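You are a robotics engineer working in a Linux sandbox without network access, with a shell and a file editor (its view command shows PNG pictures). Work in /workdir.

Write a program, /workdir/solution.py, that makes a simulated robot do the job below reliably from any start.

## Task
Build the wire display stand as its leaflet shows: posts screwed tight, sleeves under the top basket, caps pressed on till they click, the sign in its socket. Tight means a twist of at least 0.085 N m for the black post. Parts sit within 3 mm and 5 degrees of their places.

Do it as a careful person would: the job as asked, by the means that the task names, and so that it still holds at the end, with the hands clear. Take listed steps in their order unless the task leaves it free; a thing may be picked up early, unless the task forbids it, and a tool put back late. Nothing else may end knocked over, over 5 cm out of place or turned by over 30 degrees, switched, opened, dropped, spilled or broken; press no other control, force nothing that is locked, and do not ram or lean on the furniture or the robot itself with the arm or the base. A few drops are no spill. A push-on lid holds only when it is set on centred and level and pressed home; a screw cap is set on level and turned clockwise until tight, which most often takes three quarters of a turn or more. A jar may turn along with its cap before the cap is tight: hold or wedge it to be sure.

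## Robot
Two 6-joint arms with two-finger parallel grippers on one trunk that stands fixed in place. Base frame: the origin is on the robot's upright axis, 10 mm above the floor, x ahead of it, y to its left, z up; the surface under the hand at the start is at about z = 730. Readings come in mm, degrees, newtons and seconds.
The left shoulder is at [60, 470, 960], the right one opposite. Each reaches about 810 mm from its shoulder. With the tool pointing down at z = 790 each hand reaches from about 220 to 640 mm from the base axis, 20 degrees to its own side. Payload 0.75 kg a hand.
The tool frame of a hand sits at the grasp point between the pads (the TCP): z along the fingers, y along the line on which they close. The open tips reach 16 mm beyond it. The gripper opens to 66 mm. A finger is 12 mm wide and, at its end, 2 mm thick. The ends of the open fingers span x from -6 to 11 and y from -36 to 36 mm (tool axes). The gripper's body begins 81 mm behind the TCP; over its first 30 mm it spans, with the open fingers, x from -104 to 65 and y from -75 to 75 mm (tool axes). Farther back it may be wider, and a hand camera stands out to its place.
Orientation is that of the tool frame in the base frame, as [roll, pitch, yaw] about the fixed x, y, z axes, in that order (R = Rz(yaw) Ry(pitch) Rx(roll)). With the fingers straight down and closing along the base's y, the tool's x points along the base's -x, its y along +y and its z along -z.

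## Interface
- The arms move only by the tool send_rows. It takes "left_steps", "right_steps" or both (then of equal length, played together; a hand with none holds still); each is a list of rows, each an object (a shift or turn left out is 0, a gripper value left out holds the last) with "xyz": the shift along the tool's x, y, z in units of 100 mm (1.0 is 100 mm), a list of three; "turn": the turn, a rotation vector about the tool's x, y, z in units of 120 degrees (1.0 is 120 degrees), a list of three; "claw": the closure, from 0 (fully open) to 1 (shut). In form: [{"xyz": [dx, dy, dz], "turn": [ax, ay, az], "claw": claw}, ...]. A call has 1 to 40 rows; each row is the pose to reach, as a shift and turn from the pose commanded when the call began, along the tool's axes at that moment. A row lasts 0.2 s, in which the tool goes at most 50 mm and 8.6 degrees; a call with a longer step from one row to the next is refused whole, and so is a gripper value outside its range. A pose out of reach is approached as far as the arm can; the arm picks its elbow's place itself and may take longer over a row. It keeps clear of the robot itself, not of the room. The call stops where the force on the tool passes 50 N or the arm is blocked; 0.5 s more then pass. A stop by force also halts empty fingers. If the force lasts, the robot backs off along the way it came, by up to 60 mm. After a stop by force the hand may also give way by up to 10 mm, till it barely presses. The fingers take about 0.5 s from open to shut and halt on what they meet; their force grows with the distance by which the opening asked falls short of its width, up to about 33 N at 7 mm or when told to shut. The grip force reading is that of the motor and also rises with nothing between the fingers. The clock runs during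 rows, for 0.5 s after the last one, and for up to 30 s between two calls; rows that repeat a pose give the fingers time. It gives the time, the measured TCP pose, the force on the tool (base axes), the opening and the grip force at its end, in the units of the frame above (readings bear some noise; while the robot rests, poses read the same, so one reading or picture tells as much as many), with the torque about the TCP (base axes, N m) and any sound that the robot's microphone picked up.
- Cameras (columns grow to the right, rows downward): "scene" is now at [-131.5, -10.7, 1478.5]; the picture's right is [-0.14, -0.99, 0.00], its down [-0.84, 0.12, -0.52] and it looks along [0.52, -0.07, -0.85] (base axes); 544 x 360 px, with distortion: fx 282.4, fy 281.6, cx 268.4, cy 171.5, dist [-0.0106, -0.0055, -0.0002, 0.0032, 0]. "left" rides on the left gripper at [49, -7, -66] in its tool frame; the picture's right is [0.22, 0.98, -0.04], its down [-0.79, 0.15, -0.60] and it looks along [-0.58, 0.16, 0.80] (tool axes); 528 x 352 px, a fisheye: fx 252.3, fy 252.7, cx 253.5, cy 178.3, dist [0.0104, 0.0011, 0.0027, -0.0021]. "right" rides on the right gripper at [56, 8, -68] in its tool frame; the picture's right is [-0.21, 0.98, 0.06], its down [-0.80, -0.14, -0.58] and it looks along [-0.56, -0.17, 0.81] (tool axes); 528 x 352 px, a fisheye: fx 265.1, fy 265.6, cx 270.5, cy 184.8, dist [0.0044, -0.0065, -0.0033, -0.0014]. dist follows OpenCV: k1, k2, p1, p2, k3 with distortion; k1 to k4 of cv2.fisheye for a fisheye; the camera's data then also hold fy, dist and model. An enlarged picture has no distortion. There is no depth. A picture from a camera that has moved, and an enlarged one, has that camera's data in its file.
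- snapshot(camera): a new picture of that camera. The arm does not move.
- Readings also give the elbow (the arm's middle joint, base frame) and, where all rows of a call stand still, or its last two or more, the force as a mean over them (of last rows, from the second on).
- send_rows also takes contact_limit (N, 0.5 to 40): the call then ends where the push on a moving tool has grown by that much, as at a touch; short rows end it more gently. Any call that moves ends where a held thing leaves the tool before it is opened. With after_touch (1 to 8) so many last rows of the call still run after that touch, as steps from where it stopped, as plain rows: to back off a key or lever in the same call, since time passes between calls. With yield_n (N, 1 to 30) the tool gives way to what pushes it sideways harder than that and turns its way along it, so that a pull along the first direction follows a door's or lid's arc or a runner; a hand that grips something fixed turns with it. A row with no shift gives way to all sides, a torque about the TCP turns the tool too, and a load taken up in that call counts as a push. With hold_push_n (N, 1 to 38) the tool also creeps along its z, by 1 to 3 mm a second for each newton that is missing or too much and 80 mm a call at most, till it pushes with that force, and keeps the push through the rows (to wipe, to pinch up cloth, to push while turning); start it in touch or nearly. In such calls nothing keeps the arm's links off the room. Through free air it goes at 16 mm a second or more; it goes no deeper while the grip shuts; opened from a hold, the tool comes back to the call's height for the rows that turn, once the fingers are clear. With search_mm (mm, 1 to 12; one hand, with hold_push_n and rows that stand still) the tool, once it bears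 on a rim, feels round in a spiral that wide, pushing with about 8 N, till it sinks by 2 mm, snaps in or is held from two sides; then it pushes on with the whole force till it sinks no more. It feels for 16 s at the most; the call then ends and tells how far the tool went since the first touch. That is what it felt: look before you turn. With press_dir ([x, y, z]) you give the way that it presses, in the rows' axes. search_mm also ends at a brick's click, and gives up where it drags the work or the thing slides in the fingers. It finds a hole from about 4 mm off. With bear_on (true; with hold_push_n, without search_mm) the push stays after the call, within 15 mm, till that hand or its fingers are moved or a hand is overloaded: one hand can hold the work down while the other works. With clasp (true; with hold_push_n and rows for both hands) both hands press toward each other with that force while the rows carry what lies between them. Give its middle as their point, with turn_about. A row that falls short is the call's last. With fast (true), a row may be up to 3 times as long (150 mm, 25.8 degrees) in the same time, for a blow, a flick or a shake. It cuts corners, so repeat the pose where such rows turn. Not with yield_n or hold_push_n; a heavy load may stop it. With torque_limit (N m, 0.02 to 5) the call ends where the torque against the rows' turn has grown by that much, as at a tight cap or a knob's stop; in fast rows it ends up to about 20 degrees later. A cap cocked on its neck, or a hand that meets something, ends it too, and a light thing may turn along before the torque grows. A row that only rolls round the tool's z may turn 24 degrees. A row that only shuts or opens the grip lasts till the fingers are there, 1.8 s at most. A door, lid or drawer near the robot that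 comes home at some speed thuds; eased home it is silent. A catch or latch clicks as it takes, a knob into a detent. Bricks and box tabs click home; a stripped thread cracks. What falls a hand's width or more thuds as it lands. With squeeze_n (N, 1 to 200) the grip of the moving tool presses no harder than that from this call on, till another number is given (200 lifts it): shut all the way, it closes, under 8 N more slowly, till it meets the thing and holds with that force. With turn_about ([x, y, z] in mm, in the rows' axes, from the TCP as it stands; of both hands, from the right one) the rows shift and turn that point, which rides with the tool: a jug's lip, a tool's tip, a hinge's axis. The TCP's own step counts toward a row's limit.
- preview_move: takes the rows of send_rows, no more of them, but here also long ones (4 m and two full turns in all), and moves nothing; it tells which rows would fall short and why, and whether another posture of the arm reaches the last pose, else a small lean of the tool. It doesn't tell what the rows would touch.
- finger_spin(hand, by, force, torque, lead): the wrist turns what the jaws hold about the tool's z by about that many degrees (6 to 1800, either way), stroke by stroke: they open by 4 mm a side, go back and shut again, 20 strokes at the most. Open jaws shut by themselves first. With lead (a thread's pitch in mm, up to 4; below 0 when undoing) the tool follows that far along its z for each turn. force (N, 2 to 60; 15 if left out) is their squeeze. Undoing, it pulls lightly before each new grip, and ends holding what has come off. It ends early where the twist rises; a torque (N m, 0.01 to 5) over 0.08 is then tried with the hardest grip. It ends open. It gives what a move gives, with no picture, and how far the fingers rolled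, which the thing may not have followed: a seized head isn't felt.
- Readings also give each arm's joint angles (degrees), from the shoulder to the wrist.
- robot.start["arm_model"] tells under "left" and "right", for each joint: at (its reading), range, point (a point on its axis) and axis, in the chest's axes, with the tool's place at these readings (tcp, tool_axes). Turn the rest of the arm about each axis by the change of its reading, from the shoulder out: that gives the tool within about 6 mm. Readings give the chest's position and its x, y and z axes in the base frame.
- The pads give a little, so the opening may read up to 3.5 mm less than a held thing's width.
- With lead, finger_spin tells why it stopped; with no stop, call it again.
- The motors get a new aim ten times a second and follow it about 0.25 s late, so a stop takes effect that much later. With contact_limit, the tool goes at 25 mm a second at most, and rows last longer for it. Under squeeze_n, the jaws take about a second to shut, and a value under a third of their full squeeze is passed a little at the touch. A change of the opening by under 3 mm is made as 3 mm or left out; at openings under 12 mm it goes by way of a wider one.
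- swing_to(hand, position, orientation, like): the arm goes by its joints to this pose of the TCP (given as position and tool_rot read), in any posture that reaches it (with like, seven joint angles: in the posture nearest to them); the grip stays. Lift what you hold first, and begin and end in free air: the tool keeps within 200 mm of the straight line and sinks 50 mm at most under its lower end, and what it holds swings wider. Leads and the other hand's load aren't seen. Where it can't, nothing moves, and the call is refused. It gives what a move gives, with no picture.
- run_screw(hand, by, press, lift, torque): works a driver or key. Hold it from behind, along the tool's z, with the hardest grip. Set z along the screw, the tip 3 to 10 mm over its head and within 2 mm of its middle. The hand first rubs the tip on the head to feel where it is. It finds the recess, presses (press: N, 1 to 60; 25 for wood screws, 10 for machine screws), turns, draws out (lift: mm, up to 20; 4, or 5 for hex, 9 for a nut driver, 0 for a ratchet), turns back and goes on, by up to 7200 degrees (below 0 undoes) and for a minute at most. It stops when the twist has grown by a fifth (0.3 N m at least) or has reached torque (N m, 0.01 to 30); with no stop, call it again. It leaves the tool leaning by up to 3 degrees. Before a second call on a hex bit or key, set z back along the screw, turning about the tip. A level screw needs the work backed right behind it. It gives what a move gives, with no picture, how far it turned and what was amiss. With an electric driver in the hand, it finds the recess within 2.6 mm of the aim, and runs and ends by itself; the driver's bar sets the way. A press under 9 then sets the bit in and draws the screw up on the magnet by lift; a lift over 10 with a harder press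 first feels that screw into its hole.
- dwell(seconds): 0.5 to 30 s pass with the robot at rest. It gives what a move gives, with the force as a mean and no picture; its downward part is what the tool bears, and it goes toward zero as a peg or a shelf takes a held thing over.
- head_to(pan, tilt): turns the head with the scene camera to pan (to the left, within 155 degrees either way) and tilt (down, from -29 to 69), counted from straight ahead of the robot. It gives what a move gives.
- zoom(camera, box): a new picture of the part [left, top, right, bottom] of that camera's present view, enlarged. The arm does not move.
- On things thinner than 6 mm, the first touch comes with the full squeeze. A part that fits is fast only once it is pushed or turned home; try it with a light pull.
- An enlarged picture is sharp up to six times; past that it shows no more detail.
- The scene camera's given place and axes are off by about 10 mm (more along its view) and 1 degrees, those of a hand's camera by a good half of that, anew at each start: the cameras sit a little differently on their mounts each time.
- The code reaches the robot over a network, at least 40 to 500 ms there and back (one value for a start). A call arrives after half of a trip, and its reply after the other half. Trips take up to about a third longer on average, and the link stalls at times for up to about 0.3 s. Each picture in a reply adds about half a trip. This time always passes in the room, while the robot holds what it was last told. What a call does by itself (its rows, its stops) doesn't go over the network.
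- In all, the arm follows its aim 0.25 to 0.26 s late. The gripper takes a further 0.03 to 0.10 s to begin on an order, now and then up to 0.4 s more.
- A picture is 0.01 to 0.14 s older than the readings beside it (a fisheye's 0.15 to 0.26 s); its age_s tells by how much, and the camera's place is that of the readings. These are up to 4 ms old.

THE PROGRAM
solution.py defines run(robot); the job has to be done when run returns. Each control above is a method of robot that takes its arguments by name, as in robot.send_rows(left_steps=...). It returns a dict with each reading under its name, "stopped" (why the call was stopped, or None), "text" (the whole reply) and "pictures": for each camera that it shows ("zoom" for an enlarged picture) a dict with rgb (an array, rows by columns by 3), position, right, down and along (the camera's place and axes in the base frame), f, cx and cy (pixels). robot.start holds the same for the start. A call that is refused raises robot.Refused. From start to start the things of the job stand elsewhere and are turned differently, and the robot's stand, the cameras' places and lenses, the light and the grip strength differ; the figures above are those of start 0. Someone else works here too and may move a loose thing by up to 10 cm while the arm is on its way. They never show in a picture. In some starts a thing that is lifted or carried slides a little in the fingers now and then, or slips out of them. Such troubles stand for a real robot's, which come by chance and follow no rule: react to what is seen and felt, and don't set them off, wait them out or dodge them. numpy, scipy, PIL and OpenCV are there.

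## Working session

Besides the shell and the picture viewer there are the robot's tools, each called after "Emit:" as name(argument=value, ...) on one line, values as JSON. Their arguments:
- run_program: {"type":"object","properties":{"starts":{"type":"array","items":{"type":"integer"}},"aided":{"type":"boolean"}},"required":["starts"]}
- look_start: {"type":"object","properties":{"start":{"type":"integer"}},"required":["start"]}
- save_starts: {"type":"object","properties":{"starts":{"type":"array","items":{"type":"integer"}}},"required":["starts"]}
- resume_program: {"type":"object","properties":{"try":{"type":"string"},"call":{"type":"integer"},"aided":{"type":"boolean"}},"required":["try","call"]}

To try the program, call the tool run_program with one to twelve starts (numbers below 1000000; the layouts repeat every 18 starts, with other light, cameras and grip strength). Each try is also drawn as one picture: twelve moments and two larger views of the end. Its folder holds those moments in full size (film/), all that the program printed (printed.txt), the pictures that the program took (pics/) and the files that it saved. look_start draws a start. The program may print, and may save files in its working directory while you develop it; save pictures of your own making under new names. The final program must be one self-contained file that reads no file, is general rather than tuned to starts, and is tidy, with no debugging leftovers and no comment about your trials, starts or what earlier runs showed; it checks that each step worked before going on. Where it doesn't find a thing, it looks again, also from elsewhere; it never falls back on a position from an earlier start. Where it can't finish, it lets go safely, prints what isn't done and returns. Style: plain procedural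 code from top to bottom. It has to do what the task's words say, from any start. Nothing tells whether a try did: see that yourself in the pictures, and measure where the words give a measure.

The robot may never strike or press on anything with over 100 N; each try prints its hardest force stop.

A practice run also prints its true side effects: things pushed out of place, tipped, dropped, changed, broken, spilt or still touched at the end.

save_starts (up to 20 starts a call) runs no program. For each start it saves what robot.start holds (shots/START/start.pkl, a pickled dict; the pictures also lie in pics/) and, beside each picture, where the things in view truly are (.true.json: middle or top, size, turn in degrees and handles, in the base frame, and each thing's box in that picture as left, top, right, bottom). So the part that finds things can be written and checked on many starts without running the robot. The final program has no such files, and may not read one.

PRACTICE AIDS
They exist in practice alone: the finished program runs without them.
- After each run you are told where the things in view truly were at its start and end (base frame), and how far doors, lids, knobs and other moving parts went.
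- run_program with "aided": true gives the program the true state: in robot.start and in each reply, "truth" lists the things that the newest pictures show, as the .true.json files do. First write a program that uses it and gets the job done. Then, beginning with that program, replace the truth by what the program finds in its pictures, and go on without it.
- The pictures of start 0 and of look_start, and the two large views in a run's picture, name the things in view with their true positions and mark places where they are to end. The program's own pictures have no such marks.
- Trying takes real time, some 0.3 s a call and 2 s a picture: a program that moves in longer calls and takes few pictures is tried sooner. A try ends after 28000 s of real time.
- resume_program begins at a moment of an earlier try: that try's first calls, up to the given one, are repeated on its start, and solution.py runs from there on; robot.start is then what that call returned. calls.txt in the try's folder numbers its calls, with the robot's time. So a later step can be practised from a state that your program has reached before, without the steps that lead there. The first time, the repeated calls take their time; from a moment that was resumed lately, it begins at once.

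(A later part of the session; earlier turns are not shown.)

```bash
cd /workdir; for s in 72 85; do echo == $s; grep -v '  fit' runs/042_start$s/notes.txt | cut -c1-210 | tail -48; done; cat src/devlog.py | head -60
```

```text
== 72
144 socket [0.77 0.04]
144 MARK survey
147 leaflet 147
147 MARK place
155 close in basket [ 0.21 -0.83  0.21]
156 grip left basket 3.20 [-0.24 -0.   -0.27]
171 MARK park
171 move cap [ 373.19 -107.38  732.68]
180 close in cap [0.99 0.09 0.31]
181 grip left cap 20.20 [-0.5   0.   -0.12]
195 move cap [ 386.31 -175.72  732.72]
210 close in cap [-0.31 -0.93 -0.57]
211 grip right cap 19.50 [ 1.08 -0.    0.35]
238 close in sign [-0.22  0.17 -1.01]
239 grip right sign 2.80 [-0.02  0.    1.02]
242 board [-41.94   2.2   -0.  ] [-41.97   2.34  -0.  ]
242 move sleeve [659.01 -79.22 733.2 ]
252 close in sleeve [ 1.03 -0.12 -1.17]
253 grip right sleeve 19.00 [ 0.17 -0.    1.39]
282 close in sign [-0.35  0.16  0.11]
283 grip right sign 2.80 [-0.16  0.   -0.13]
286 board [41.97 -2.34  0.  ] [41.73 -2.37  0.  ]
286 MARK uncover
286 move cap [492.95 -77.03 732.68]
299 close in cap [ 0.    0.81 -0.93]
300 grip left cap 20.20 [1.01 0.   0.41]
331 close in base [ -3.5   -4.3  -15.21]
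331 TROUBLE slide_base > drag_base > take_hold > close_in <run_path>.Trouble: the right hand does not get round the base
340 shelf base 0.56 [ 0.83 -0.1  -0.78 -0.14 -0.03 -0.19]
345 shelf basket 0.72 [ 1.8  -0.24  0.21 -0.19 -0.35  0.06]
358 close in base [ -1.3   -1.77 -13.56]
358 TROUBLE slide_base > drag_base > take_hold > close_in <run_path>.Trouble: the right hand does not get round the base
367 shelf base 0.49 [ 1.15 -0.23 -0.89  0.03 -0.06  0.18]
367 TROUBLE recover <run_path>.Trouble: the base is nowhere to be seen
373 shelf base 0.57 [ 0.08 -0.53 -0.55 -0.05  0.11 -0.08]
378 shelf basket 0.78 [ 1.79 -0.3  -0.85  0.   -0.13  0.01]
393 close in base [ 0.11 -0.16  0.  ]
394 TROUBLE slide_base > drag_base > take_hold > grip <run_path>.Trouble: the right hand does not get hold of the base (9.5 mm)
405 shelf base 0.53 [ 1.42  0.27 -0.76 -0.09 -0.06  0.09]
410 shelf basket 0.80 [ 1.69  0.12 -1.31 -0.4  -0.45 -0.14]
411 move cap [531.02 -76.36 731.05]
423 close in cap [ 0.04 -0.31 -0.53]
424 grip right cap 19.50 [ 0.25 -0.    0.49]
437 TROUBLE slide_base > drag_base <run_path>.Trouble: the base cannot be slid to its work place
443 shelf base 0.59 [ 0.94  0.82 -0.59  0.05 -0.01  0.15]
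448 shelf basket 0.74 [ 2.07  1.18 -2.65 -0.08 -0.25 -0.06]
459 identify cap [0.95 0.68 0.27 0.31 0.33 0.3  0.32 0.33 0.26 0.31 0.3  0.3  0.41 0.4 ] [ 473.77 -162.33  733.82] 0.09
459 TROUBLE slide_base > drag_base <run_path>.Trouble: the base cannot be slid to its work place
== 85
5 shelves [(0.35, 172), (0.77, 600)]
8 shelves [(0.71, 529), (0.68, 443)]
70 cal left 13 14 [0.13 0.56 0.23 0.47 0.23 0.57] [-0.04  0.25 -0.39  3.68 -1.26 -0.05]
118 cal right 11 18 [0.17 0.23 0.16 0.47 0.6  0.33] [ 1.21  1.27 -0.13 -5.98 -0.02 -0.68]
118 MARK cal
159 found sign [0.23, 0.16, 0.14] [0.36 0.06 0.2 ]
159 found post [0.62, 0.5, 0.49, 0.47, 0.35] [0.57 0.56 0.5  0.47 0.28]
159 found sleeve [0.73, 0.7, 0.6, 0.5] [0.93 0.88 0.78 0.89]
159 found cap [0.96, 0.93, 0.93, 0.93, 0.36, 0.36, 0.31] [0.94 0.97 0.77 0.86 0.31 0.32 0.2 ]
159 socket [0.69 0.06]
159 MARK survey
162 leaflet 162
162 MARK place
170 close in basket [-0.25  0.21  0.44]
171 grip left basket 3.40 [ 0.33  0.   -0.38]
186 MARK park
186 MARK uncover
197 close in base [0.74 0.3  0.23]
198 grip left base 5.20 [-0.77  0.   -0.08]
203 dragged left 10.00
209 shelf base 0.53 [43.62  9.84 -4.91  0.78  1.2  23.32]
214 shelf basket 0.25 [  5.27 -17.86  14.93  -1.12   2.6   11.46]
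214 TROUBLE slide_base > drag_base <run_path>.Trouble: the base is not where it was slid to
220 shelf base 0.51 [ 0.33  0.07 -0.86 -0.    0.02 -0.08]
225 shelf basket 0.24 [ 11.5  -12.97  -1.38   4.92   0.38  10.96]
225 TROUBLE recover <run_path>.Trouble: the basket is nowhere to be seen
231 shelf base 0.48 [ 0.11  0.59 -1.51  0.23 -0.1  -0.23]
231 TROUBLE recover <run_path>.Trouble: the base is nowhere to be seen
237 shelf base 0.53 [-0.1   0.59 -1.02  0.25  0.01 -0.12]
242 shelf basket 0.26 [  0.79 -18.2   17.27  -0.98   1.59  11.15]
242 TROUBLE recover <run_path>.Trouble: the basket is nowhere to be seen
248 shelf base 0.52 [ 0.21 -0.34 -0.85 -0.23  0.03  0.05]
253 shelf basket 0.37 [20.79 -8.18  1.95 -0.55  2.34 10.33]
253 TROUBLE recover <run_path>.Trouble: the basket is nowhere to be seen
259 shelf base 0.49 [ 0.49  0.03 -0.37 -0.2   0.11  0.  ]
259 TROUBLE recover <run_path>.Trouble: the base is nowhere to be seen

# ---- development only ----
import pickle, time, traceback, zlib, base64
np.set_printoptions(suppress=True, precision=2, linewidth=200, legacy='1.25')
class Logged:
    def __init__(s, robot):
        s.r = robot; s.start = robot.start; s.Refused = robot.Refused; s.n = 0
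        s.log = [(0, 'start', {}, s.strip(robot.start))]; s.truth = robot.start.get('truth')
    def strip(s, r):
        o = {k: v for k, v in r.items() if k != 'pictures'}
        o['pictures'] = {c: {k: v for k, v in p.items() if k != 'rgb'} for c, p in r.get('pictures', {}).items()}
        return o
    def __getattr__(s, name):
        def f(**kw):
            s.n += 1
            try:
                r = getattr(s.r, name)(**kw)
            except s.Refused as e:
                s.log.append((s.n, name, kw, {'refused': str(e)})); NOTES.append('%d refused %s' % (s.n, str(e)[:150])); raise
            s.log.append((s.n, name, kw, s.strip(r)))
            if r.get('truth'): s.truth = r['truth']
            for k, v in r.items():
                if 'out of reach' in k or 'sound' in k or 'hear' in k: NOTES.append('%d %s: %s' % (s.n, k[:80], str(v)[:80]))
            return r
        return f
EXTRA = {'pics': {}, 'marks': {}}; NOTES = []
def note(job, *what):
    NOTES.append('%d ' % job['robot'].n + ' '.join('%.2f' % w if isinstance(w, (float, np.floating)) else str(w) for w in what))
def slim(p): return {k: v for k, v in p.items() if k not in ('rgb', 'tints', 'hidden')}
_take = take_picture
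def take_picture(job, *a, **k):
    p = _take(job, *a, **k); p['dbg'] = []; EXTRA['pics'][p['n']] = slim(p); return p
def frozen(job):
    j = {k: v for k, v in job.items() if k not in ('robot', 'views')}
    for h in HANDS: j[h] = dict(j[h], lens=dict(slim(j[h]['lens']), shape=j[h]['lens']['rgb'].shape))
    return zlib.compress(pickle.dumps(j))
def thaw(robot, blob):
    job = pickle.loads(zlib.decompress(blob)); job.update(robot=robot, views=[])
    for h in HANDS: job[h]['lens']['rgb'] = np.zeros(job[h]['lens']['shape'], np.uint8)
    return job
def mark(job, name):
    EXTRA['marks'][name] = (job['robot'].n, frozen(job)); note(job, 'MARK', name)
_inner_run = run
def run(robot):
    L = Logged(robot)
    t0 = time.time(); c0 = time.process_time()
    try:
        _inner_run(L)
    except Exception:
        NOTES.append(" > ".join(f.name + ":" + str(f.lineno) for f in traceback.extract_tb(__import__("sys").exc_info()[2])[2:]) + " " + traceback.format_exc().splitlines()[-1]); print(traceback.format_exc().splitlines()[-1])
    finally:
        pickle.dump(L.log, open('log.pkl', 'wb'))
        pickle.dump(EXTRA, open('extra.pkl', 'wb'))
        open('notes.txt', 'w').write('\n'.join(NOTES) + '\n')
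        print('real %.0f s, cpu %.0f s' % (time.time() - t0, time.process_time() - c0))
```

```bash
cd /workdir; cat src/motion.py src/plan.py
```

```text
# ---------------------------------------------------------------- reading and moving the arms

WEIGHT = {"base": 0.0, "basket": 0.38, "post": 0.03, "sleeve": 0.0, "cap": 0.0, "sign": 0.0}
SHOULDER_STRENGTH = 11.3        # N m of gravity against which a shoulder still rises


def gravity_torques(hand, q, kg=0.0, centre=ORIGIN):
    """What each joint bears of the arm's weight and of a load, whose centre is given in the tool's frame."""
    tool, points, axes = chain(hand, q)
    shoulder, elbow, wrist = (points[..., k, :] for k in (1, 2, 3))
    masses = ((0.8, 0.35 * shoulder + 0.65 * elbow, 2), (0.75, (elbow + wrist) / 2, 3),
              (0.8, apply(tool, [-15.0, 0.0, -115.0]), 6), (kg, (tool @ shift(centre))[..., :3, 3], 6))
    return sum(-9.81e-3 * kg * np.cross(axes, place[..., None, :] - points)[..., 2] * (np.arange(6) < joints)
               for kg, place, joints in masses)


def burden(job, hand, q):
    load = job[hand]["load"]
    if load:
        return gravity_torques(hand, q, WEIGHT[load["kind"]], load["held"][:3, 3])
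    return gravity_torques(hand, q, -job[hand].get("push", 0.0) / 9.81)


def note_readings(job, reply):
    """Keep both arms' readings; the pose reading sharpens the coarser joint readings."""
    for hand in HANDS:
        arm = job[hand]
        read = pose(Rotation.from_euler("xyz", reply[hand + "_tool_rot"], degrees=True).as_matrix(),
                    reply[hand + "_position"])
        q = np.delete(np.array(reply[hand + "_joint angles"], float), 2)
        tool, slopes = jacobian(hand, q)
        weight = np.array([1, 1, 1, 2, 2, 2.0])
        q += np.linalg.lstsq(np.vstack([slopes * weight[:, None], 2 * np.eye(6)]),
                             np.append(pose_gap(read, tool) * weight, np.zeros(6)), rcond=None)[0]
        arm["way"] = np.clip(arm["way"] + (q - arm.get("q", q)) / 0.25, -1, 1)
        arm.update(q=q, read=read, width=reply[hand + "_width"], gravity=burden(job, hand, q),
                   force=np.array(reply[hand + "_wrist_force"]), torque=np.array(reply[hand + "_ft_torque"]))
    job.update(still=False, heard=job.get("heard", "") + str(reply.get("heard") or ""))
    return reply


def rest(job):
    """Let the arms come to rest, so that readings and pictures agree."""
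    if not job["still"]:
        note_readings(job, job["robot"].dwell(seconds=0.5))
        job["still"] = True


def joint_errors(errors, gravity, way):
    """By how much the joints truly differ from their readings: offset, give under load, and play."""
    return errors[:6] + errors[6:12] * gravity + errors[12:18] * way


def true_joints(job, hand):
    arm = job[hand]
    return arm["q"] + joint_errors(arm["errors"], arm["gravity"], arm["way"])


def true_tool(job, hand):
    return forward(hand, true_joints(job, hand))


def command_for(job, hand, q, way):
    """The command that leaves the soft joints truly at q when they arrive going this way (0: staying)."""
    arm, gravity = job[hand], burden(job, hand, q)
    sag = np.array([0, 0.155, 0.125, 0.75, 0.42, 0]) * gravity + arm["sag"]
    friction = np.array([0.11, 0.34 + 0.068 * abs(gravity[1]), 0.3 + 0.055 * abs(gravity[2]), 0.12, 0.22, 0.22]) + arm["friction"]
    friction[2] -= np.interp(q[2], (25, 35, 55), (0.45, 0.2, 0.0))      # a stretched elbow is shaken loose by the aim's jitter
    return q - joint_errors(arm["errors"], gravity, np.where(way, way, arm["way"])) - sag + way * friction


def swing_to_command(job, hand, command):
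    goal = forward(hand, command)
    reply = note_readings(job, job["robot"].swing_to(
        hand=hand, position=goal[:3, 3].tolist(), like=np.insert(command, 2, 0.0).tolist(),
        orientation=Rotation.from_matrix(goal[:3, :3]).as_euler("xyz", degrees=True).tolist()))
    job[hand]["aim"] = command_for(job, hand, true_joints(job, hand), np.zeros(6)) if reply["stopped"] else command
    return reply


def play(job, hand, commands, opening=None, **options):
    """Send joint commands as rows. Tells whether all of them were played."""
    arm = job[hand]
    filled, last = [], arm["aim"]
    for q in commands:
        gap = pose_gap(forward(hand, q), forward(hand, last))
        turn_limit = 23.0 if np.array_equal(q[:5], arm["aim"][:5]) and np.array_equal(q[:5], last[:5]) else 7.5
        count = int(max(1, np.ceil(length(gap[:3]) / 42), np.ceil(length(gap[3:]) / turn_limit),
                        np.ceil(np.abs(q - last).max() / 23)))
        filled += list(np.linspace(last, q, count + 1)[1:])
        last = q
    for first in range(0, len(filled), 40):
        batch = np.array(filled[first:first + 40])
        rows = [{"xyz": (step[:3, 3] / 100).tolist(), "turn": (vector_of(step[:3, :3]) / 120).tolist()}
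                for step in inverse(forward(hand, arm["aim"])) @ forward(hand, batch)]
        if opening is not None:
            rows[0]["claw"] = float(np.clip(1 - opening / FULL_OPENING, 0, 1))
        reply = note_readings(job, job["robot"].send_rows(**{hand + "_steps": rows}, **options))
        arm["aim"] = batch[-1]
        if reply["stopped"]:
            note(job, "stop", reply["stopped"])  #dev
            arm["aim"] = command_for(job, hand, true_joints(job, hand), np.zeros(6))
            return False
    return True


def follow(job, hand, path, learn=True, **options):
    """Lead the true joints along a path, allowing for sag and friction, and learn from where they end."""
    arm = job[hand]
    last, commands = true_joints(job, hand), []
    for q in path:
        way = np.sign(q - last) * (np.abs(q - last) > 0.02)
        commands.append(command_for(job, hand, q, way))
        last = q
    done = play(job, hand, commands, **options)
    if done and learn and abs(arm["force"][2]) < 12:
        miss = np.clip(true_joints(job, hand) - last, -0.8, 0.8) * [1, 1, 1, abs(last[4]) > 25, 1, 0]
        arm["sag"] = np.clip(arm["sag"] + 0.35 * miss, -1.5, 1.5)
        arm["friction"] = np.clip(arm["friction"] - 0.15 * miss * way, -0.1, 0.3)
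    return done


def straight_joints(hand, q, goal, step, point=ORIGIN):
    """Joint angles along the straight way from q to the goal pose."""
    first = forward(hand, q)
    gap = pose_gap(goal, first)
    path = [q]
    for share in np.linspace(0, 1, int(max(length(gap[:3]) / step, length(gap[3:]) / 4.0)) + 2)[1:]:
        between = pose(rot_of(gap[3:] * share) @ first[:3, :3], first[:3, 3] + gap[:3] * share)
        path.append(solve_near(hand, between, path[-1], point))
    return path[1:]


def glide(job, hand, goal, step=10.0, point=ORIGIN, **options):
    """Move the true tool along a straight line, step mm a row."""
    return follow(job, hand, straight_joints(hand, true_joints(job, hand), goal, step, point), **options)


def nudge(job, hand, wanted, point=ORIGIN, lever=0.0, learn=True, rows=1):
    """Shift and turn the tool a little, by as few joints as will do it, since each joint that moves adds its error.

    The shift is that of the given point of the tool; a degree of turn counts as lever millimetres.
    """
    q = true_joints(job, hand)
    weight = np.append([1.0, 1.0, 0.3], lever * np.array([0.3, 0.3, 1.0]))
    slopes = jacobian(hand, q, point)[1] * weight[:, None]
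    choices = []
    for used in grid(*[(0, 1)] * 6):
        step = np.linalg.lstsq(np.vstack([slopes * used, 0.4 * np.eye(6)]), np.append(wanted * weight, np.zeros(6)), rcond=None)[0]
        cost = length(slopes @ step - wanted * weight) ** 2 + used @ [0.12, 0.1, 0.2, 0.6, 0.2, 0.1] + 0.4 * step @ step
        choices.append((cost, step))
    return follow(job, hand, np.linspace(q, q + min(choices, key=lambda choice: choice[0])[1], rows + 1)[1:], learn)


def settle(job, hand, goal, point=ORIGIN, within=0.8, height=1.5, tries=8, lever=0.0):
    """Creep till a point of the tool stands where the goal pose puts it. Returns what is still missing."""
    for attempt in range(tries + 1):
        gap = pose_gap(goal, true_tool(job, hand), point)
        miss = max(np.hypot(length(gap[:2]), lever * gap[5]) / within, (abs(gap[2]) + lever * length(gap[3:5]) / 2) / height)
        aligned = length(gap[3:]) < 1.2 or attempt > 1
        if attempt == tries or job[hand]["force"][2] > 15 or (miss < max(1, attempt / 2.5) and aligned):
            return gap[:3]
        if aligned and length(gap[:3]) < 6:
            nudge(job, hand, gap, point, lever)
        else:
            glide(job, hand, goal, 6.0, point)


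def swing(job, hand, q, halvings=3):
    """Go by the joints to the true angles q."""
    start = true_joints(job, hand)
    job[hand]["sag"] *= 0.5
    try:
        reply = swing_to_command(job, hand, command_for(job, hand, q, np.sign(np.round(q - start))))
    except job["robot"].Refused as refusal:
        if not halvings:
            raise Trouble("the %s arm cannot swing: %s" % (hand, refusal))
        swing(job, hand, (start + q) / 2, halvings - 1)
        swing(job, hand, q, halvings - 1)
        return
    if reply["stopped"]:
        raise Trouble("the %s arm was stopped on its way: %s" % (hand, reply["stopped"]))


def travel(job, hand, goal):
    """Bring an arm to true joint angles by a clear way; slowly with the basket, or while the shoulder rises under strain."""
    load = job[hand]["load"]
    for q in route(job, hand, goal):
        start = true_joints(job, hand)
        path = np.linspace(start, q, 3 + int(np.abs((q - start) / [2, 2, 2, 5, 4, 6]).max()))[1:]
        slow = (burden(job, hand, path)[:, 1] > 8.5) & (q[1] < start[1] - 5) | bool(load and load["kind"] == "basket")
        if slow.any() and not follow(job, hand, path[:np.flatnonzero(slow)[-1] + 1]):
            raise Trouble("the %s arm was stopped on its way" % hand)
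        swing(job, hand, q)
    rest(job)


def set_grip(job, hand, opening):
    job[hand]["asked"] = opening
    play(job, hand, [job[hand]["aim"]], opening, squeeze_n=200)
    return job[hand]["width"]


# ---------------------------------------------------------------- planning how to take and set down things

OPENING = {"post": 34.0, "sleeve": 38.0, "cap": 35.0, "sign": 22.0, "base": 16.0, "basket": 18.0}
LIFT = {"post": 42.0, "sleeve": 26.0, "cap": 22.0, "sign": 30.0, "base": 30.0, "basket": 36.0}
GRASP_HEIGHT = {"post": POST_LENGTH - 13, "sleeve": 17.5, "cap": 9.0, "sign": SIGN_TOP - 13, "base": SHELF_HEIGHT + 21.7,
                "basket": 21.7}
PAD_DEPTH = {"post": 6.0, "sleeve": 8.5, "cap": 10.5, "sign": 5.0, "base": 7.5, "basket": -1.0}
ENTRY = {"post": STUD_TOP - STUD_FOOT, "sleeve": POST_LENGTH - RING_TOP, "basket": POST_LENGTH - RING_TOP - FLANGE,
         "cap": 9.0, "sign": 17.8}
LOOK_GAP = 18.0
RELAY_COST = 5.0
PASSING_COST = 3.0


def seat(job, kind, corner=0, base=None):
    """Where a part sits in the finished stand."""
    shelf = UP * (STUD_FOOT + RING_TOP + FLANGE)
    place = {"post": CORNERS[corner] + UP * STUD_FOOT, "sleeve": CORNERS[corner] + UP * (STUD_FOOT + RING_TOP),
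             "cap": CORNERS[corner] + UP * (STUD_FOOT + POST_LENGTH - ENTRY["cap"]),
             "basket": shelf, "sign": shelf + SOCKET - UP * ENTRY["sign"]}
    if kind == "sign" and job["basket"]["state"] == "fitted":
        base = job["basket"]["pose"] @ shift(-shelf * job["scale"])
    return (job["work"] if base is None else base) @ shift(place[kind] * job["scale"])


def later_obstacles(job, kind, ignore=(), corner=None):
    """What will stand in the way when a part of this kind goes on, but for the post at the given corner."""
    frames = [("base", job["work"])] + [("post", seat(job, "post", k)) for k in range(4) if k != corner and kind != "post"]
    if kind == "basket":
        frames += [("sleeve", seat(job, "sleeve", k)) for k in range(4)]
    else:
        frames.append(("basket", seat(job, "basket") if kind in ("cap", "sign") else job["work"] @ job["parking"]))
    gone = things_of(job, "base", "basket") + [thing for thing in job["things"] if kind != "post"
                                               and (thing["kind"] == "post" or thing["state"] == "fitted")]
    return obstacles(job, gone + list(ignore)) + [one for kind, frame in frames for one in thing_prisms(job, kind, frame)]


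def pads_of(kind):
    return np.array([2.5, 0.0, PAD_DEPTH[kind]])


def holds_of(job, kind):
    """The poses that a thing may have in the tool's frame, and how awkward each is."""
    if kind in ROUND:
        ways = grid((0,), (0,), (0,), np.arange(-60, 61, 4), (0,))
    elif kind == "sign":
        ways = grid((0, -19, 19, -38, 38), (0,), (0,), np.arange(-56, 57, 4), (0,))
    elif kind == "base":
        ways = grid((-110, 110), (0,), (90, 270), np.arange(-48, 49, 8), np.arange(-30, 31, 10))
    else:
        ways = np.vstack([grid(xs, (y,), headings, np.arange(-52, 53, 4), (0,))
                          for xs, y, headings in (((-110, 110), 0, (90, 270)), ((0,), -60, (0, 180)))])
    x, y, heading, tilt, lean = ways.T
    z = GRASP_HEIGHT[kind] - 7.0 * (kind == "base") * (lean == 0)
    tools = pose(rot_z(heading) @ rot_x(lean) @ tool_rot(0, tilt), np.stack([x, y, z], -1) * job["scale"])
    return shift(pads_of(kind)) @ inverse(tools), (kind == "sign") * (x / 25) ** 2 + (lean / 22) ** 2 + 1.0 * (lean != 0)


def twins_of(kind, step=5):
    """The turns that leave a thing as it was."""
    return pose(rot_z(np.arange(0, 360, step if kind in ROUND else 180 if kind == "sign" else 360)))


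def posture_cost(q):
    """How badly a posture suits fine work: a low shoulder, a stretched elbow, a straight wrist, a rolled forearm or hand."""
    return (np.maximum(q[..., 1] - 60, 0) ** 2 / 60 + np.maximum(45 - q[..., 2], 0) ** 2 / 300
            + np.maximum(30 - np.abs(q[..., 4]), 0) ** 2 / 150 + (q[..., 3] / 55) ** 2 + (q[..., 5] / 170) ** 2)


def stance_costs(job, hand, kind, frames, holds, lift, prisms, least_gap=2.5):
    """Cost of taking or leaving a thing at these poses in these holds; infinite where the arm cannot get there and up again."""
    tools = frames @ inverse(holds)
    costs = np.full(tools.shape[:-2], np.inf)
    tilt = 180 - tilt_of(tools)
    good = (tilt < 62) & (length(apply(tools, -HAND_LENGTH * UP) - SHOULDER[hand]) < length(UPPER_ARM) + FOREARM)
    q = joints_for(hand, np.stack([tools[good], shift(lift * UP) @ tools[good]], 1))
    reached = (np.ptp(q, axis=1).max(-1, initial=0) < 50) & (q[:, 0, 1] - job[hand]["errors"][1] < JOINT_HIGH[1] + 1)
    good[good], q = reached, q[reached]
    balls = arm_balls(hand, q, hand_balls(job, hand, OPENING[kind]))
    gap = ball_gaps(balls, [one for one in prisms if one[-1] > job["table"] + BOARD_TOP + 1]).min((1, 2), initial=100)
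    over_table = (balls[:, 0, :, 2] - balls[:, 0, :, 3] + np.where(balls[:, 0, :, 3] < 8, 100, -2)) - job["table"]
    gap = np.minimum(gap, over_table.min(-1, initial=100)) - least_gap
    spare = SHOULDER_STRENGTH - gravity_torques(hand, q[:, 0], WEIGHT[kind], np.broadcast_to(holds, tools.shape)[good][:, :3, 3])[:, 1]
    strain = 3 * np.maximum(1 - spare, 0) ** 2
    sight = np.insert(np.linspace(job[hand]["mount"][:3, 3], pads_of(kind), 10)[1:7], 3, 7.0, axis=1)
    strain += 1.5 * (ball_gaps(placed_balls(tools[good], sight), prisms).min(-1, initial=100) < 0)
    costs[good] = np.where(gap > 0, posture_cost(q).max(-1, initial=0) + strain + 60 / (np.abs(gap) + 4) ** 2, np.inf)
    return costs + (tilt / 45) ** 2 + (tilt / 48) ** 4


def lift_of(job, kind, frames):
    """How far a thing has to go straight up from these poses to be free."""
    height = np.min(frames[..., 2, 3]) - job["table"]
    if kind == "basket" and height > 25 and np.min(length(frames[..., :2, 3] - job["work"][:2, 3])) < 60:
        return (STUD_FOOT + POST_LENGTH) * job["scale"] + LOOK_GAP - height
    return ENTRY[kind] + LOOK_GAP if height > 45 else LIFT[kind]


def hold_costs(job, hand, kind, frames, prisms, step=5):
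    """For each twin of a thing at these poses and each hold on it, the cost of taking or leaving it there."""
    holds, awkward = holds_of(job, kind)
    if kind in ROUND and np.min(frames[..., 2, 3]) > job["table"] + 45:
        awkward = np.maximum(holds[:, 0, 2] + 0.25, 0) ** 2 * 6
    twins = frames[..., None, None, :, :] @ twins_of(kind, step)[:, None]
    return stance_costs(job, hand, kind, twins, holds, lift_of(job, kind, frames), prisms) + awkward


def least_costs(job, kind, frames, prisms, step=5):
    """For each hand and each hold, the least cost of taking or leaving a thing at these poses."""
    return np.array([hold_costs(job, hand, kind, frames, prisms, step).min(-2) for hand in HANDS])


def seat_costs(job, kind, corner=None):
    return least_costs(job, kind, seat(job, kind, corner or 0), later_obstacles(job, kind, (), corner))


def plan_passing(job, kind, giver, holds, onward, prisms):
    """For each of the giver's holds, the cost of handing a thing over in the air, and both tools' poses."""
    taker = OTHER[giver]
    onward = onward[HANDS.index(taker)]
    x, y, z, yaw = grid((270, 340, 410), (-80, 0, 80), (130, 240, 310), np.arange(0, 360, 15)).T
    frames = pose(rot_z(yaw), np.stack([x, y, z + job["table"]], -1))
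    frames = frames[ball_gaps(placed_balls(frames, thing_balls(job, kind)), prisms).min(-1) > 25]
    giving = stance_costs(job, giver, kind, frames[:, None], holds, LIFT[kind], prisms, 15.0)
    givers = placed_balls(inverse(holds), hand_balls(job, giver, OPENING[kind]))[:, :, None]
    best = [(np.inf, None, None)] * len(holds)
    for hold in np.flatnonzero(np.isfinite(onward))[::2]:
        for tool in twins_of(kind) @ inverse(holds_of(job, kind)[0][hold]):
            takers = np.vstack(placed_balls(shift(np.outer((-1, 0, 1), LIFT[kind] * UP)) @ tool, hand_balls(job, taker, OPENING[kind])))
            gap = (length(givers[..., :3] - takers[:, :3]) - givers[..., 3] - takers[:, 3]).min((1, 2))
            if gap.max() > 8:
                costs = giving + stance_costs(job, taker, kind, frames, inverse(tool), LIFT[kind], prisms, 15.0)[:, None]
                total = np.where(gap > 8, costs.min(0) / 2 + onward[hold] + PASSING_COST + 200 / gap ** 2, np.inf)
                best = [old if old[0] <= cost else (cost, frame @ inverse(given), frame @ tool)
                        for old, cost, frame, given in zip(best, total, frames[costs.argmin(0)], holds)]
    return best


def plan_fetch(job, thing, onward, prisms, may_pass=False):
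    """The cheapest way to get a thing in hand, given the onward cost of each hand and hold."""
    kind, plans = thing["kind"], []
    holds = holds_of(job, kind)[0]
    first = [hold_costs(job, hand, kind, thing["pose"], prisms) for hand in HANDS]
    for passing in range(1 + may_pass):
        for side, hand in enumerate(HANDS):
            costs = first[side] + onward[side]
            if passing and first[side].min() + 2 * PASSING_COST + onward[1 - side].min() < min(plan["cost"] for plan in plans):
                some = np.isfinite(first[side].min(0))
                costs[:, some] = first[side][:, some] + [way[0] for way in plan_passing(job, kind, hand, holds[some], onward, prisms)]
            twin, hold = np.unravel_index(np.argmin(costs + variety(job, costs.shape)), costs.shape)
            plans.append({"cost": costs.min(), "hand": hand, "hold": (side, hold),
                          "tool": thing["pose"] @ twins_of(kind)[twin] @ inverse(holds[hold])})
    return min(plans, key=lambda plan: plan["cost"])


def off_board(job, points):
    """How far points lie outside the outline of the board."""
    return (np.abs(apply(inverse(job["board"]["pose"]), points)[..., :2]) - job["board"]["boxes"][0][1]).max(-1)


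def table_spots(job, kind, places, prisms):
    """Poses (from x, y, yaw) in which a thing stands firm on the table or the board, and the room round each."""
    frames = pose(rot_z(places[:, 2]), np.insert(places[:, :2], 2, job["table"], axis=1))
    corners = CORNERS * job["scale"]
    feet = apply(frames, corners * (kind not in ROUND))
    outside = off_board(job, feet)
    heights = np.where(outside > 17, 0.0, np.where(outside < -14, BOARD_TOP, np.nan))
    firm = (heights @ [1, -1, 1, -1] == 0) & (apply(inverse(job["corner"]), feet)[..., :2].min((1, 2)) > 12)
    slope = np.degrees(heights[firm] @ corners[:, :2] / np.sum(corners[:, :2] ** 2, axis=0))
    frames = frames[firm] @ pose(rot_y(-slope[:, 0]) @ rot_x(slope[:, 1]), heights[firm].mean(1)[:, None] * UP)
    room = ball_gaps(placed_balls(frames, thing_balls(job, kind)), [one for one in prisms if one[-1] > job["table"] + BOARD_TOP + 1])
    return frames, np.minimum(room.min(-1), apply(inverse(job["corner"]), feet[firm])[..., :2].min((1, 2)) - 8)


def plan_relay(job, thing, onward, reserved=()):
    """The cheapest way to bring a small part to a spot on the table from where it can go on."""
    kind = thing["kind"]
    now, later = obstacles(job, [thing]), later_obstacles(job, kind, [thing])
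    first = least_costs(job, kind, thing["pose"], now)
    spots, room = table_spots(job, kind, grid(np.arange(290, 700, 14), np.arange(-400, 460, 14), (0,)), now + later + list(reserved))
    spots, costs = spots[room > 8], 250 / room[room > 8] ** 2
    crowded = np.maximum(40 - ball_gaps(np.insert(spots[:, :3, 3] + 130 * UP, 3, 60, axis=1), now + later), 0) / 30
    far = np.array([np.maximum(length(spots[:, :2, 3] - SHOULDER[hand][:2]) - 580, 0) ** 2 / 9000 for hand in HANDS])
    rough = costs + crowded + sum((far + np.minimum(leg.min(1), 50)[:, None]).min(0) for leg in (first, onward))
    order = np.argsort(rough - 0.5 * np.random.default_rng(0).gumbel(size=len(rough)))
    best = {"cost": np.inf}
    for some in np.array_split(order[:120], 4):
        if len(some) and best["cost"] > RELAY_COST + first.min():
            leaving = least_costs(job, kind, spots[some], later, 20) + onward[:, None]
            total = least_costs(job, kind, spots[some], now, 20) + (costs[some] + leaving.min((0, 2)))[:, None]
            plan = plan_fetch(job, thing, total.min(1), now)
            best = min(best, dict(plan, spot=spots[some[total.argmin(1)[plan["hold"]]]]), key=lambda plan: plan["cost"])
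    return best


def plan_parking(job):
    """The cheapest way to lay the basket across the base, such that it can later be lifted out and set on the posts."""
    basket = job["basket"]
    turn, y = grid((-90, 90), (0, -10, -20)).T
    parkings = pose(rot_z(turn), np.outer(y, [0, 1, 0]) + UP * (SHELF_HEIGHT + 23.5) * job["scale"])
    now, spots = obstacles(job, [basket]), job["base"]["pose"] @ parkings
    leaving = least_costs(job, "basket", job["work"] @ parkings, later_obstacles(job, "basket")) + seat_costs(job, "basket")[:, None]
    total = least_costs(job, "basket", spots, now) + leaving.min((0, 2))[:, None]
    plan = plan_fetch(job, basket, total.min(1), now)
    return dict(plan, spot=spots[total.argmin(1)[plan["hold"]]])


def plan_slide(job, prisms):
    """The way along the table by which the base, with the basket on it, is best slid to its work place, and the hold for it."""
    start = job["base"]["pose"]
    gap, share = pose_gap(job["work"], start), np.linspace(0, 1, 21)
    aside, turn = grid(np.arange(-60, 61, 10), np.arange(-20, 21, 5)).T[..., None] * 4 * share * (1 - share)
    paths = pose(rot_z(yaw_of(start) + gap[5] * share + turn),
                 start[:3, 3] + np.outer(share, gap[:3]) + aside[..., None] * unit(np.cross(UP, gap[:3])))
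    balls = np.vstack([thing_balls(job, "base"), placed_balls(job["parking"], thing_balls(job, "basket"))])
    room = ball_gaps(placed_balls(paths, balls), prisms[1:]).min(-1)
    room = (room + np.maximum(16 - room[0, 0] - 80 * share, 0)).min(1)
    costs = np.where(room > 3, 60 / room ** 2, np.inf) + (aside[:, 10] / 60) ** 2 + (turn[:, 10] / 20) ** 2
    some, plans = np.argsort(costs)[:16], []
    for hand in HANDS:
        ends = sum(hold_costs(job, hand, "base", end, prisms + thing_prisms(job, "basket", end @ job["parking"]))[0]
                   for end in (start, job["work"]))
        holds = holds_of(job, "base")[0][np.argsort(ends)[:30]]
        between = stance_costs(job, hand, "base", paths[some, 2:-1:2, None], holds, 0.0, prisms, 9.0).max(1)
        free_ends = -inverse(holds)[:, :3, 3]
        across = np.abs(apply(inverse(start) @ job["work"], free_ends) - free_ends)[:, 1]
        total = (np.sort(ends)[:30] + between) / 2 + costs[some, None] + 2 * np.log1p(across / 10)
        path, hold = np.unravel_index(total.argmin(), total.shape)
        plans.append({"cost": total.min(), "hand": hand, "tool": start @ inverse(holds[hold]), "path": paths[some[path]]})
    return min(plans, key=lambda plan: plan["cost"])


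def upright_over(hand, frames):
    """The tool's pose with the fingers pointing down the z axis of these frames, at their origin."""
    return frames @ pose(tool_rot(bearing(hand, frames[..., :3, 3]) - yaw_of(frames), 0.0))


def upright_costs(job, base):
    """For each hand and each corner, the cost of standing upright over the post."""
    tops = np.stack([seat(job, "cap", corner, base) @ shift(28 * UP) for corner in range(4)])
    return np.nan_to_num([posture_cost(joints_for(hand, upright_over(hand, tops))) for hand in HANDS], nan=np.inf)


def choose_work_place(job):
    """Settle on the pose for the base at which all the parts are best put on. Tells whether there is one."""
    sign = things_of(job, "sign")[0]
    fixed = obstacles(job, things_of(job, "base", "basket", "sleeve", "cap"))
    frames, room = table_spots(job, "base", grid(np.arange(330, 520, 6), np.arange(-280, 260, 6), np.arange(-115, -64, 5)), fixed)
    frames, room = frames[room > 6], room[room > 6]
    costs = upright_costs(job, frames).min(0).sum(0) + ((yaw_of(frames) + 90) / 25) ** 2 + 60 / room ** 2 + 2 * tilt_of(frames)
    from_left = length(apply(frames, CORNERS * job["scale"])[..., :2] - SHOULDER["left"][:2])
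    costs += np.sum(np.maximum(from_left - 640, 0) ** 2, axis=1) / 5000 + (frames[:, 1, 3] / 110) ** 2
    for part in things_of(job, "sleeve", "cap"):
        costs += 0.4 * np.all(np.abs(apply(inverse(frames), part["pose"][:3, 3])[:, :2]) < [135, 85], axis=1)
    choices = [(np.inf, None, None)]
    while costs.min(initial=np.inf) + 9 < min(choice[0] for choice in choices) and len(choices) < 30:
        job["work"], cost = frames[costs.argmin()], costs.min()
        costs[length(apply(frames, CORNERS) - apply(job["work"], CORNERS)).max(-1) < 16] = np.inf
        onward = seat_costs(job, "sign")
        cost += min(plan_fetch(job, sign, onward, later_obstacles(job, "sign", job["things"]))["cost"], onward.min() + 10 * PASSING_COST)
        if cost + 9 < min(choice[0] for choice in choices):
            parking = plan_parking(job)
            job["parking"] = inverse(job["base"]["pose"]) @ parking["spot"]
            choices.append((cost + parking["cost"] / 4 + plan_slide(job, fixed)["cost"], job["work"], job["parking"]))
    cost, job["work"], job["parking"] = min(choices, key=lambda choice: choice[0])
    return cost < np.inf


def pairings(job, kind, corners):
    """Share out the loose parts of a kind among the corners: part, corner, and the cost of carrying it straight there."""
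    parts = in_state(things_of(job, kind), "loose")
    if len(parts) < len(corners):
        raise Trouble("a %s is missing" % kind)
    first = np.array([least_costs(job, kind, part["pose"], later_obstacles(job, kind, [part])) for part in parts])
    costs = (first[:, None] + [seat_costs(job, kind, corner) for corner in corners]).min((2, 3))
    return [(parts[i], corners[j], costs[i, j]) for i, j in zip(*linear_sum_assignment(np.minimum(costs, 2 * RELAY_COST)))]
```

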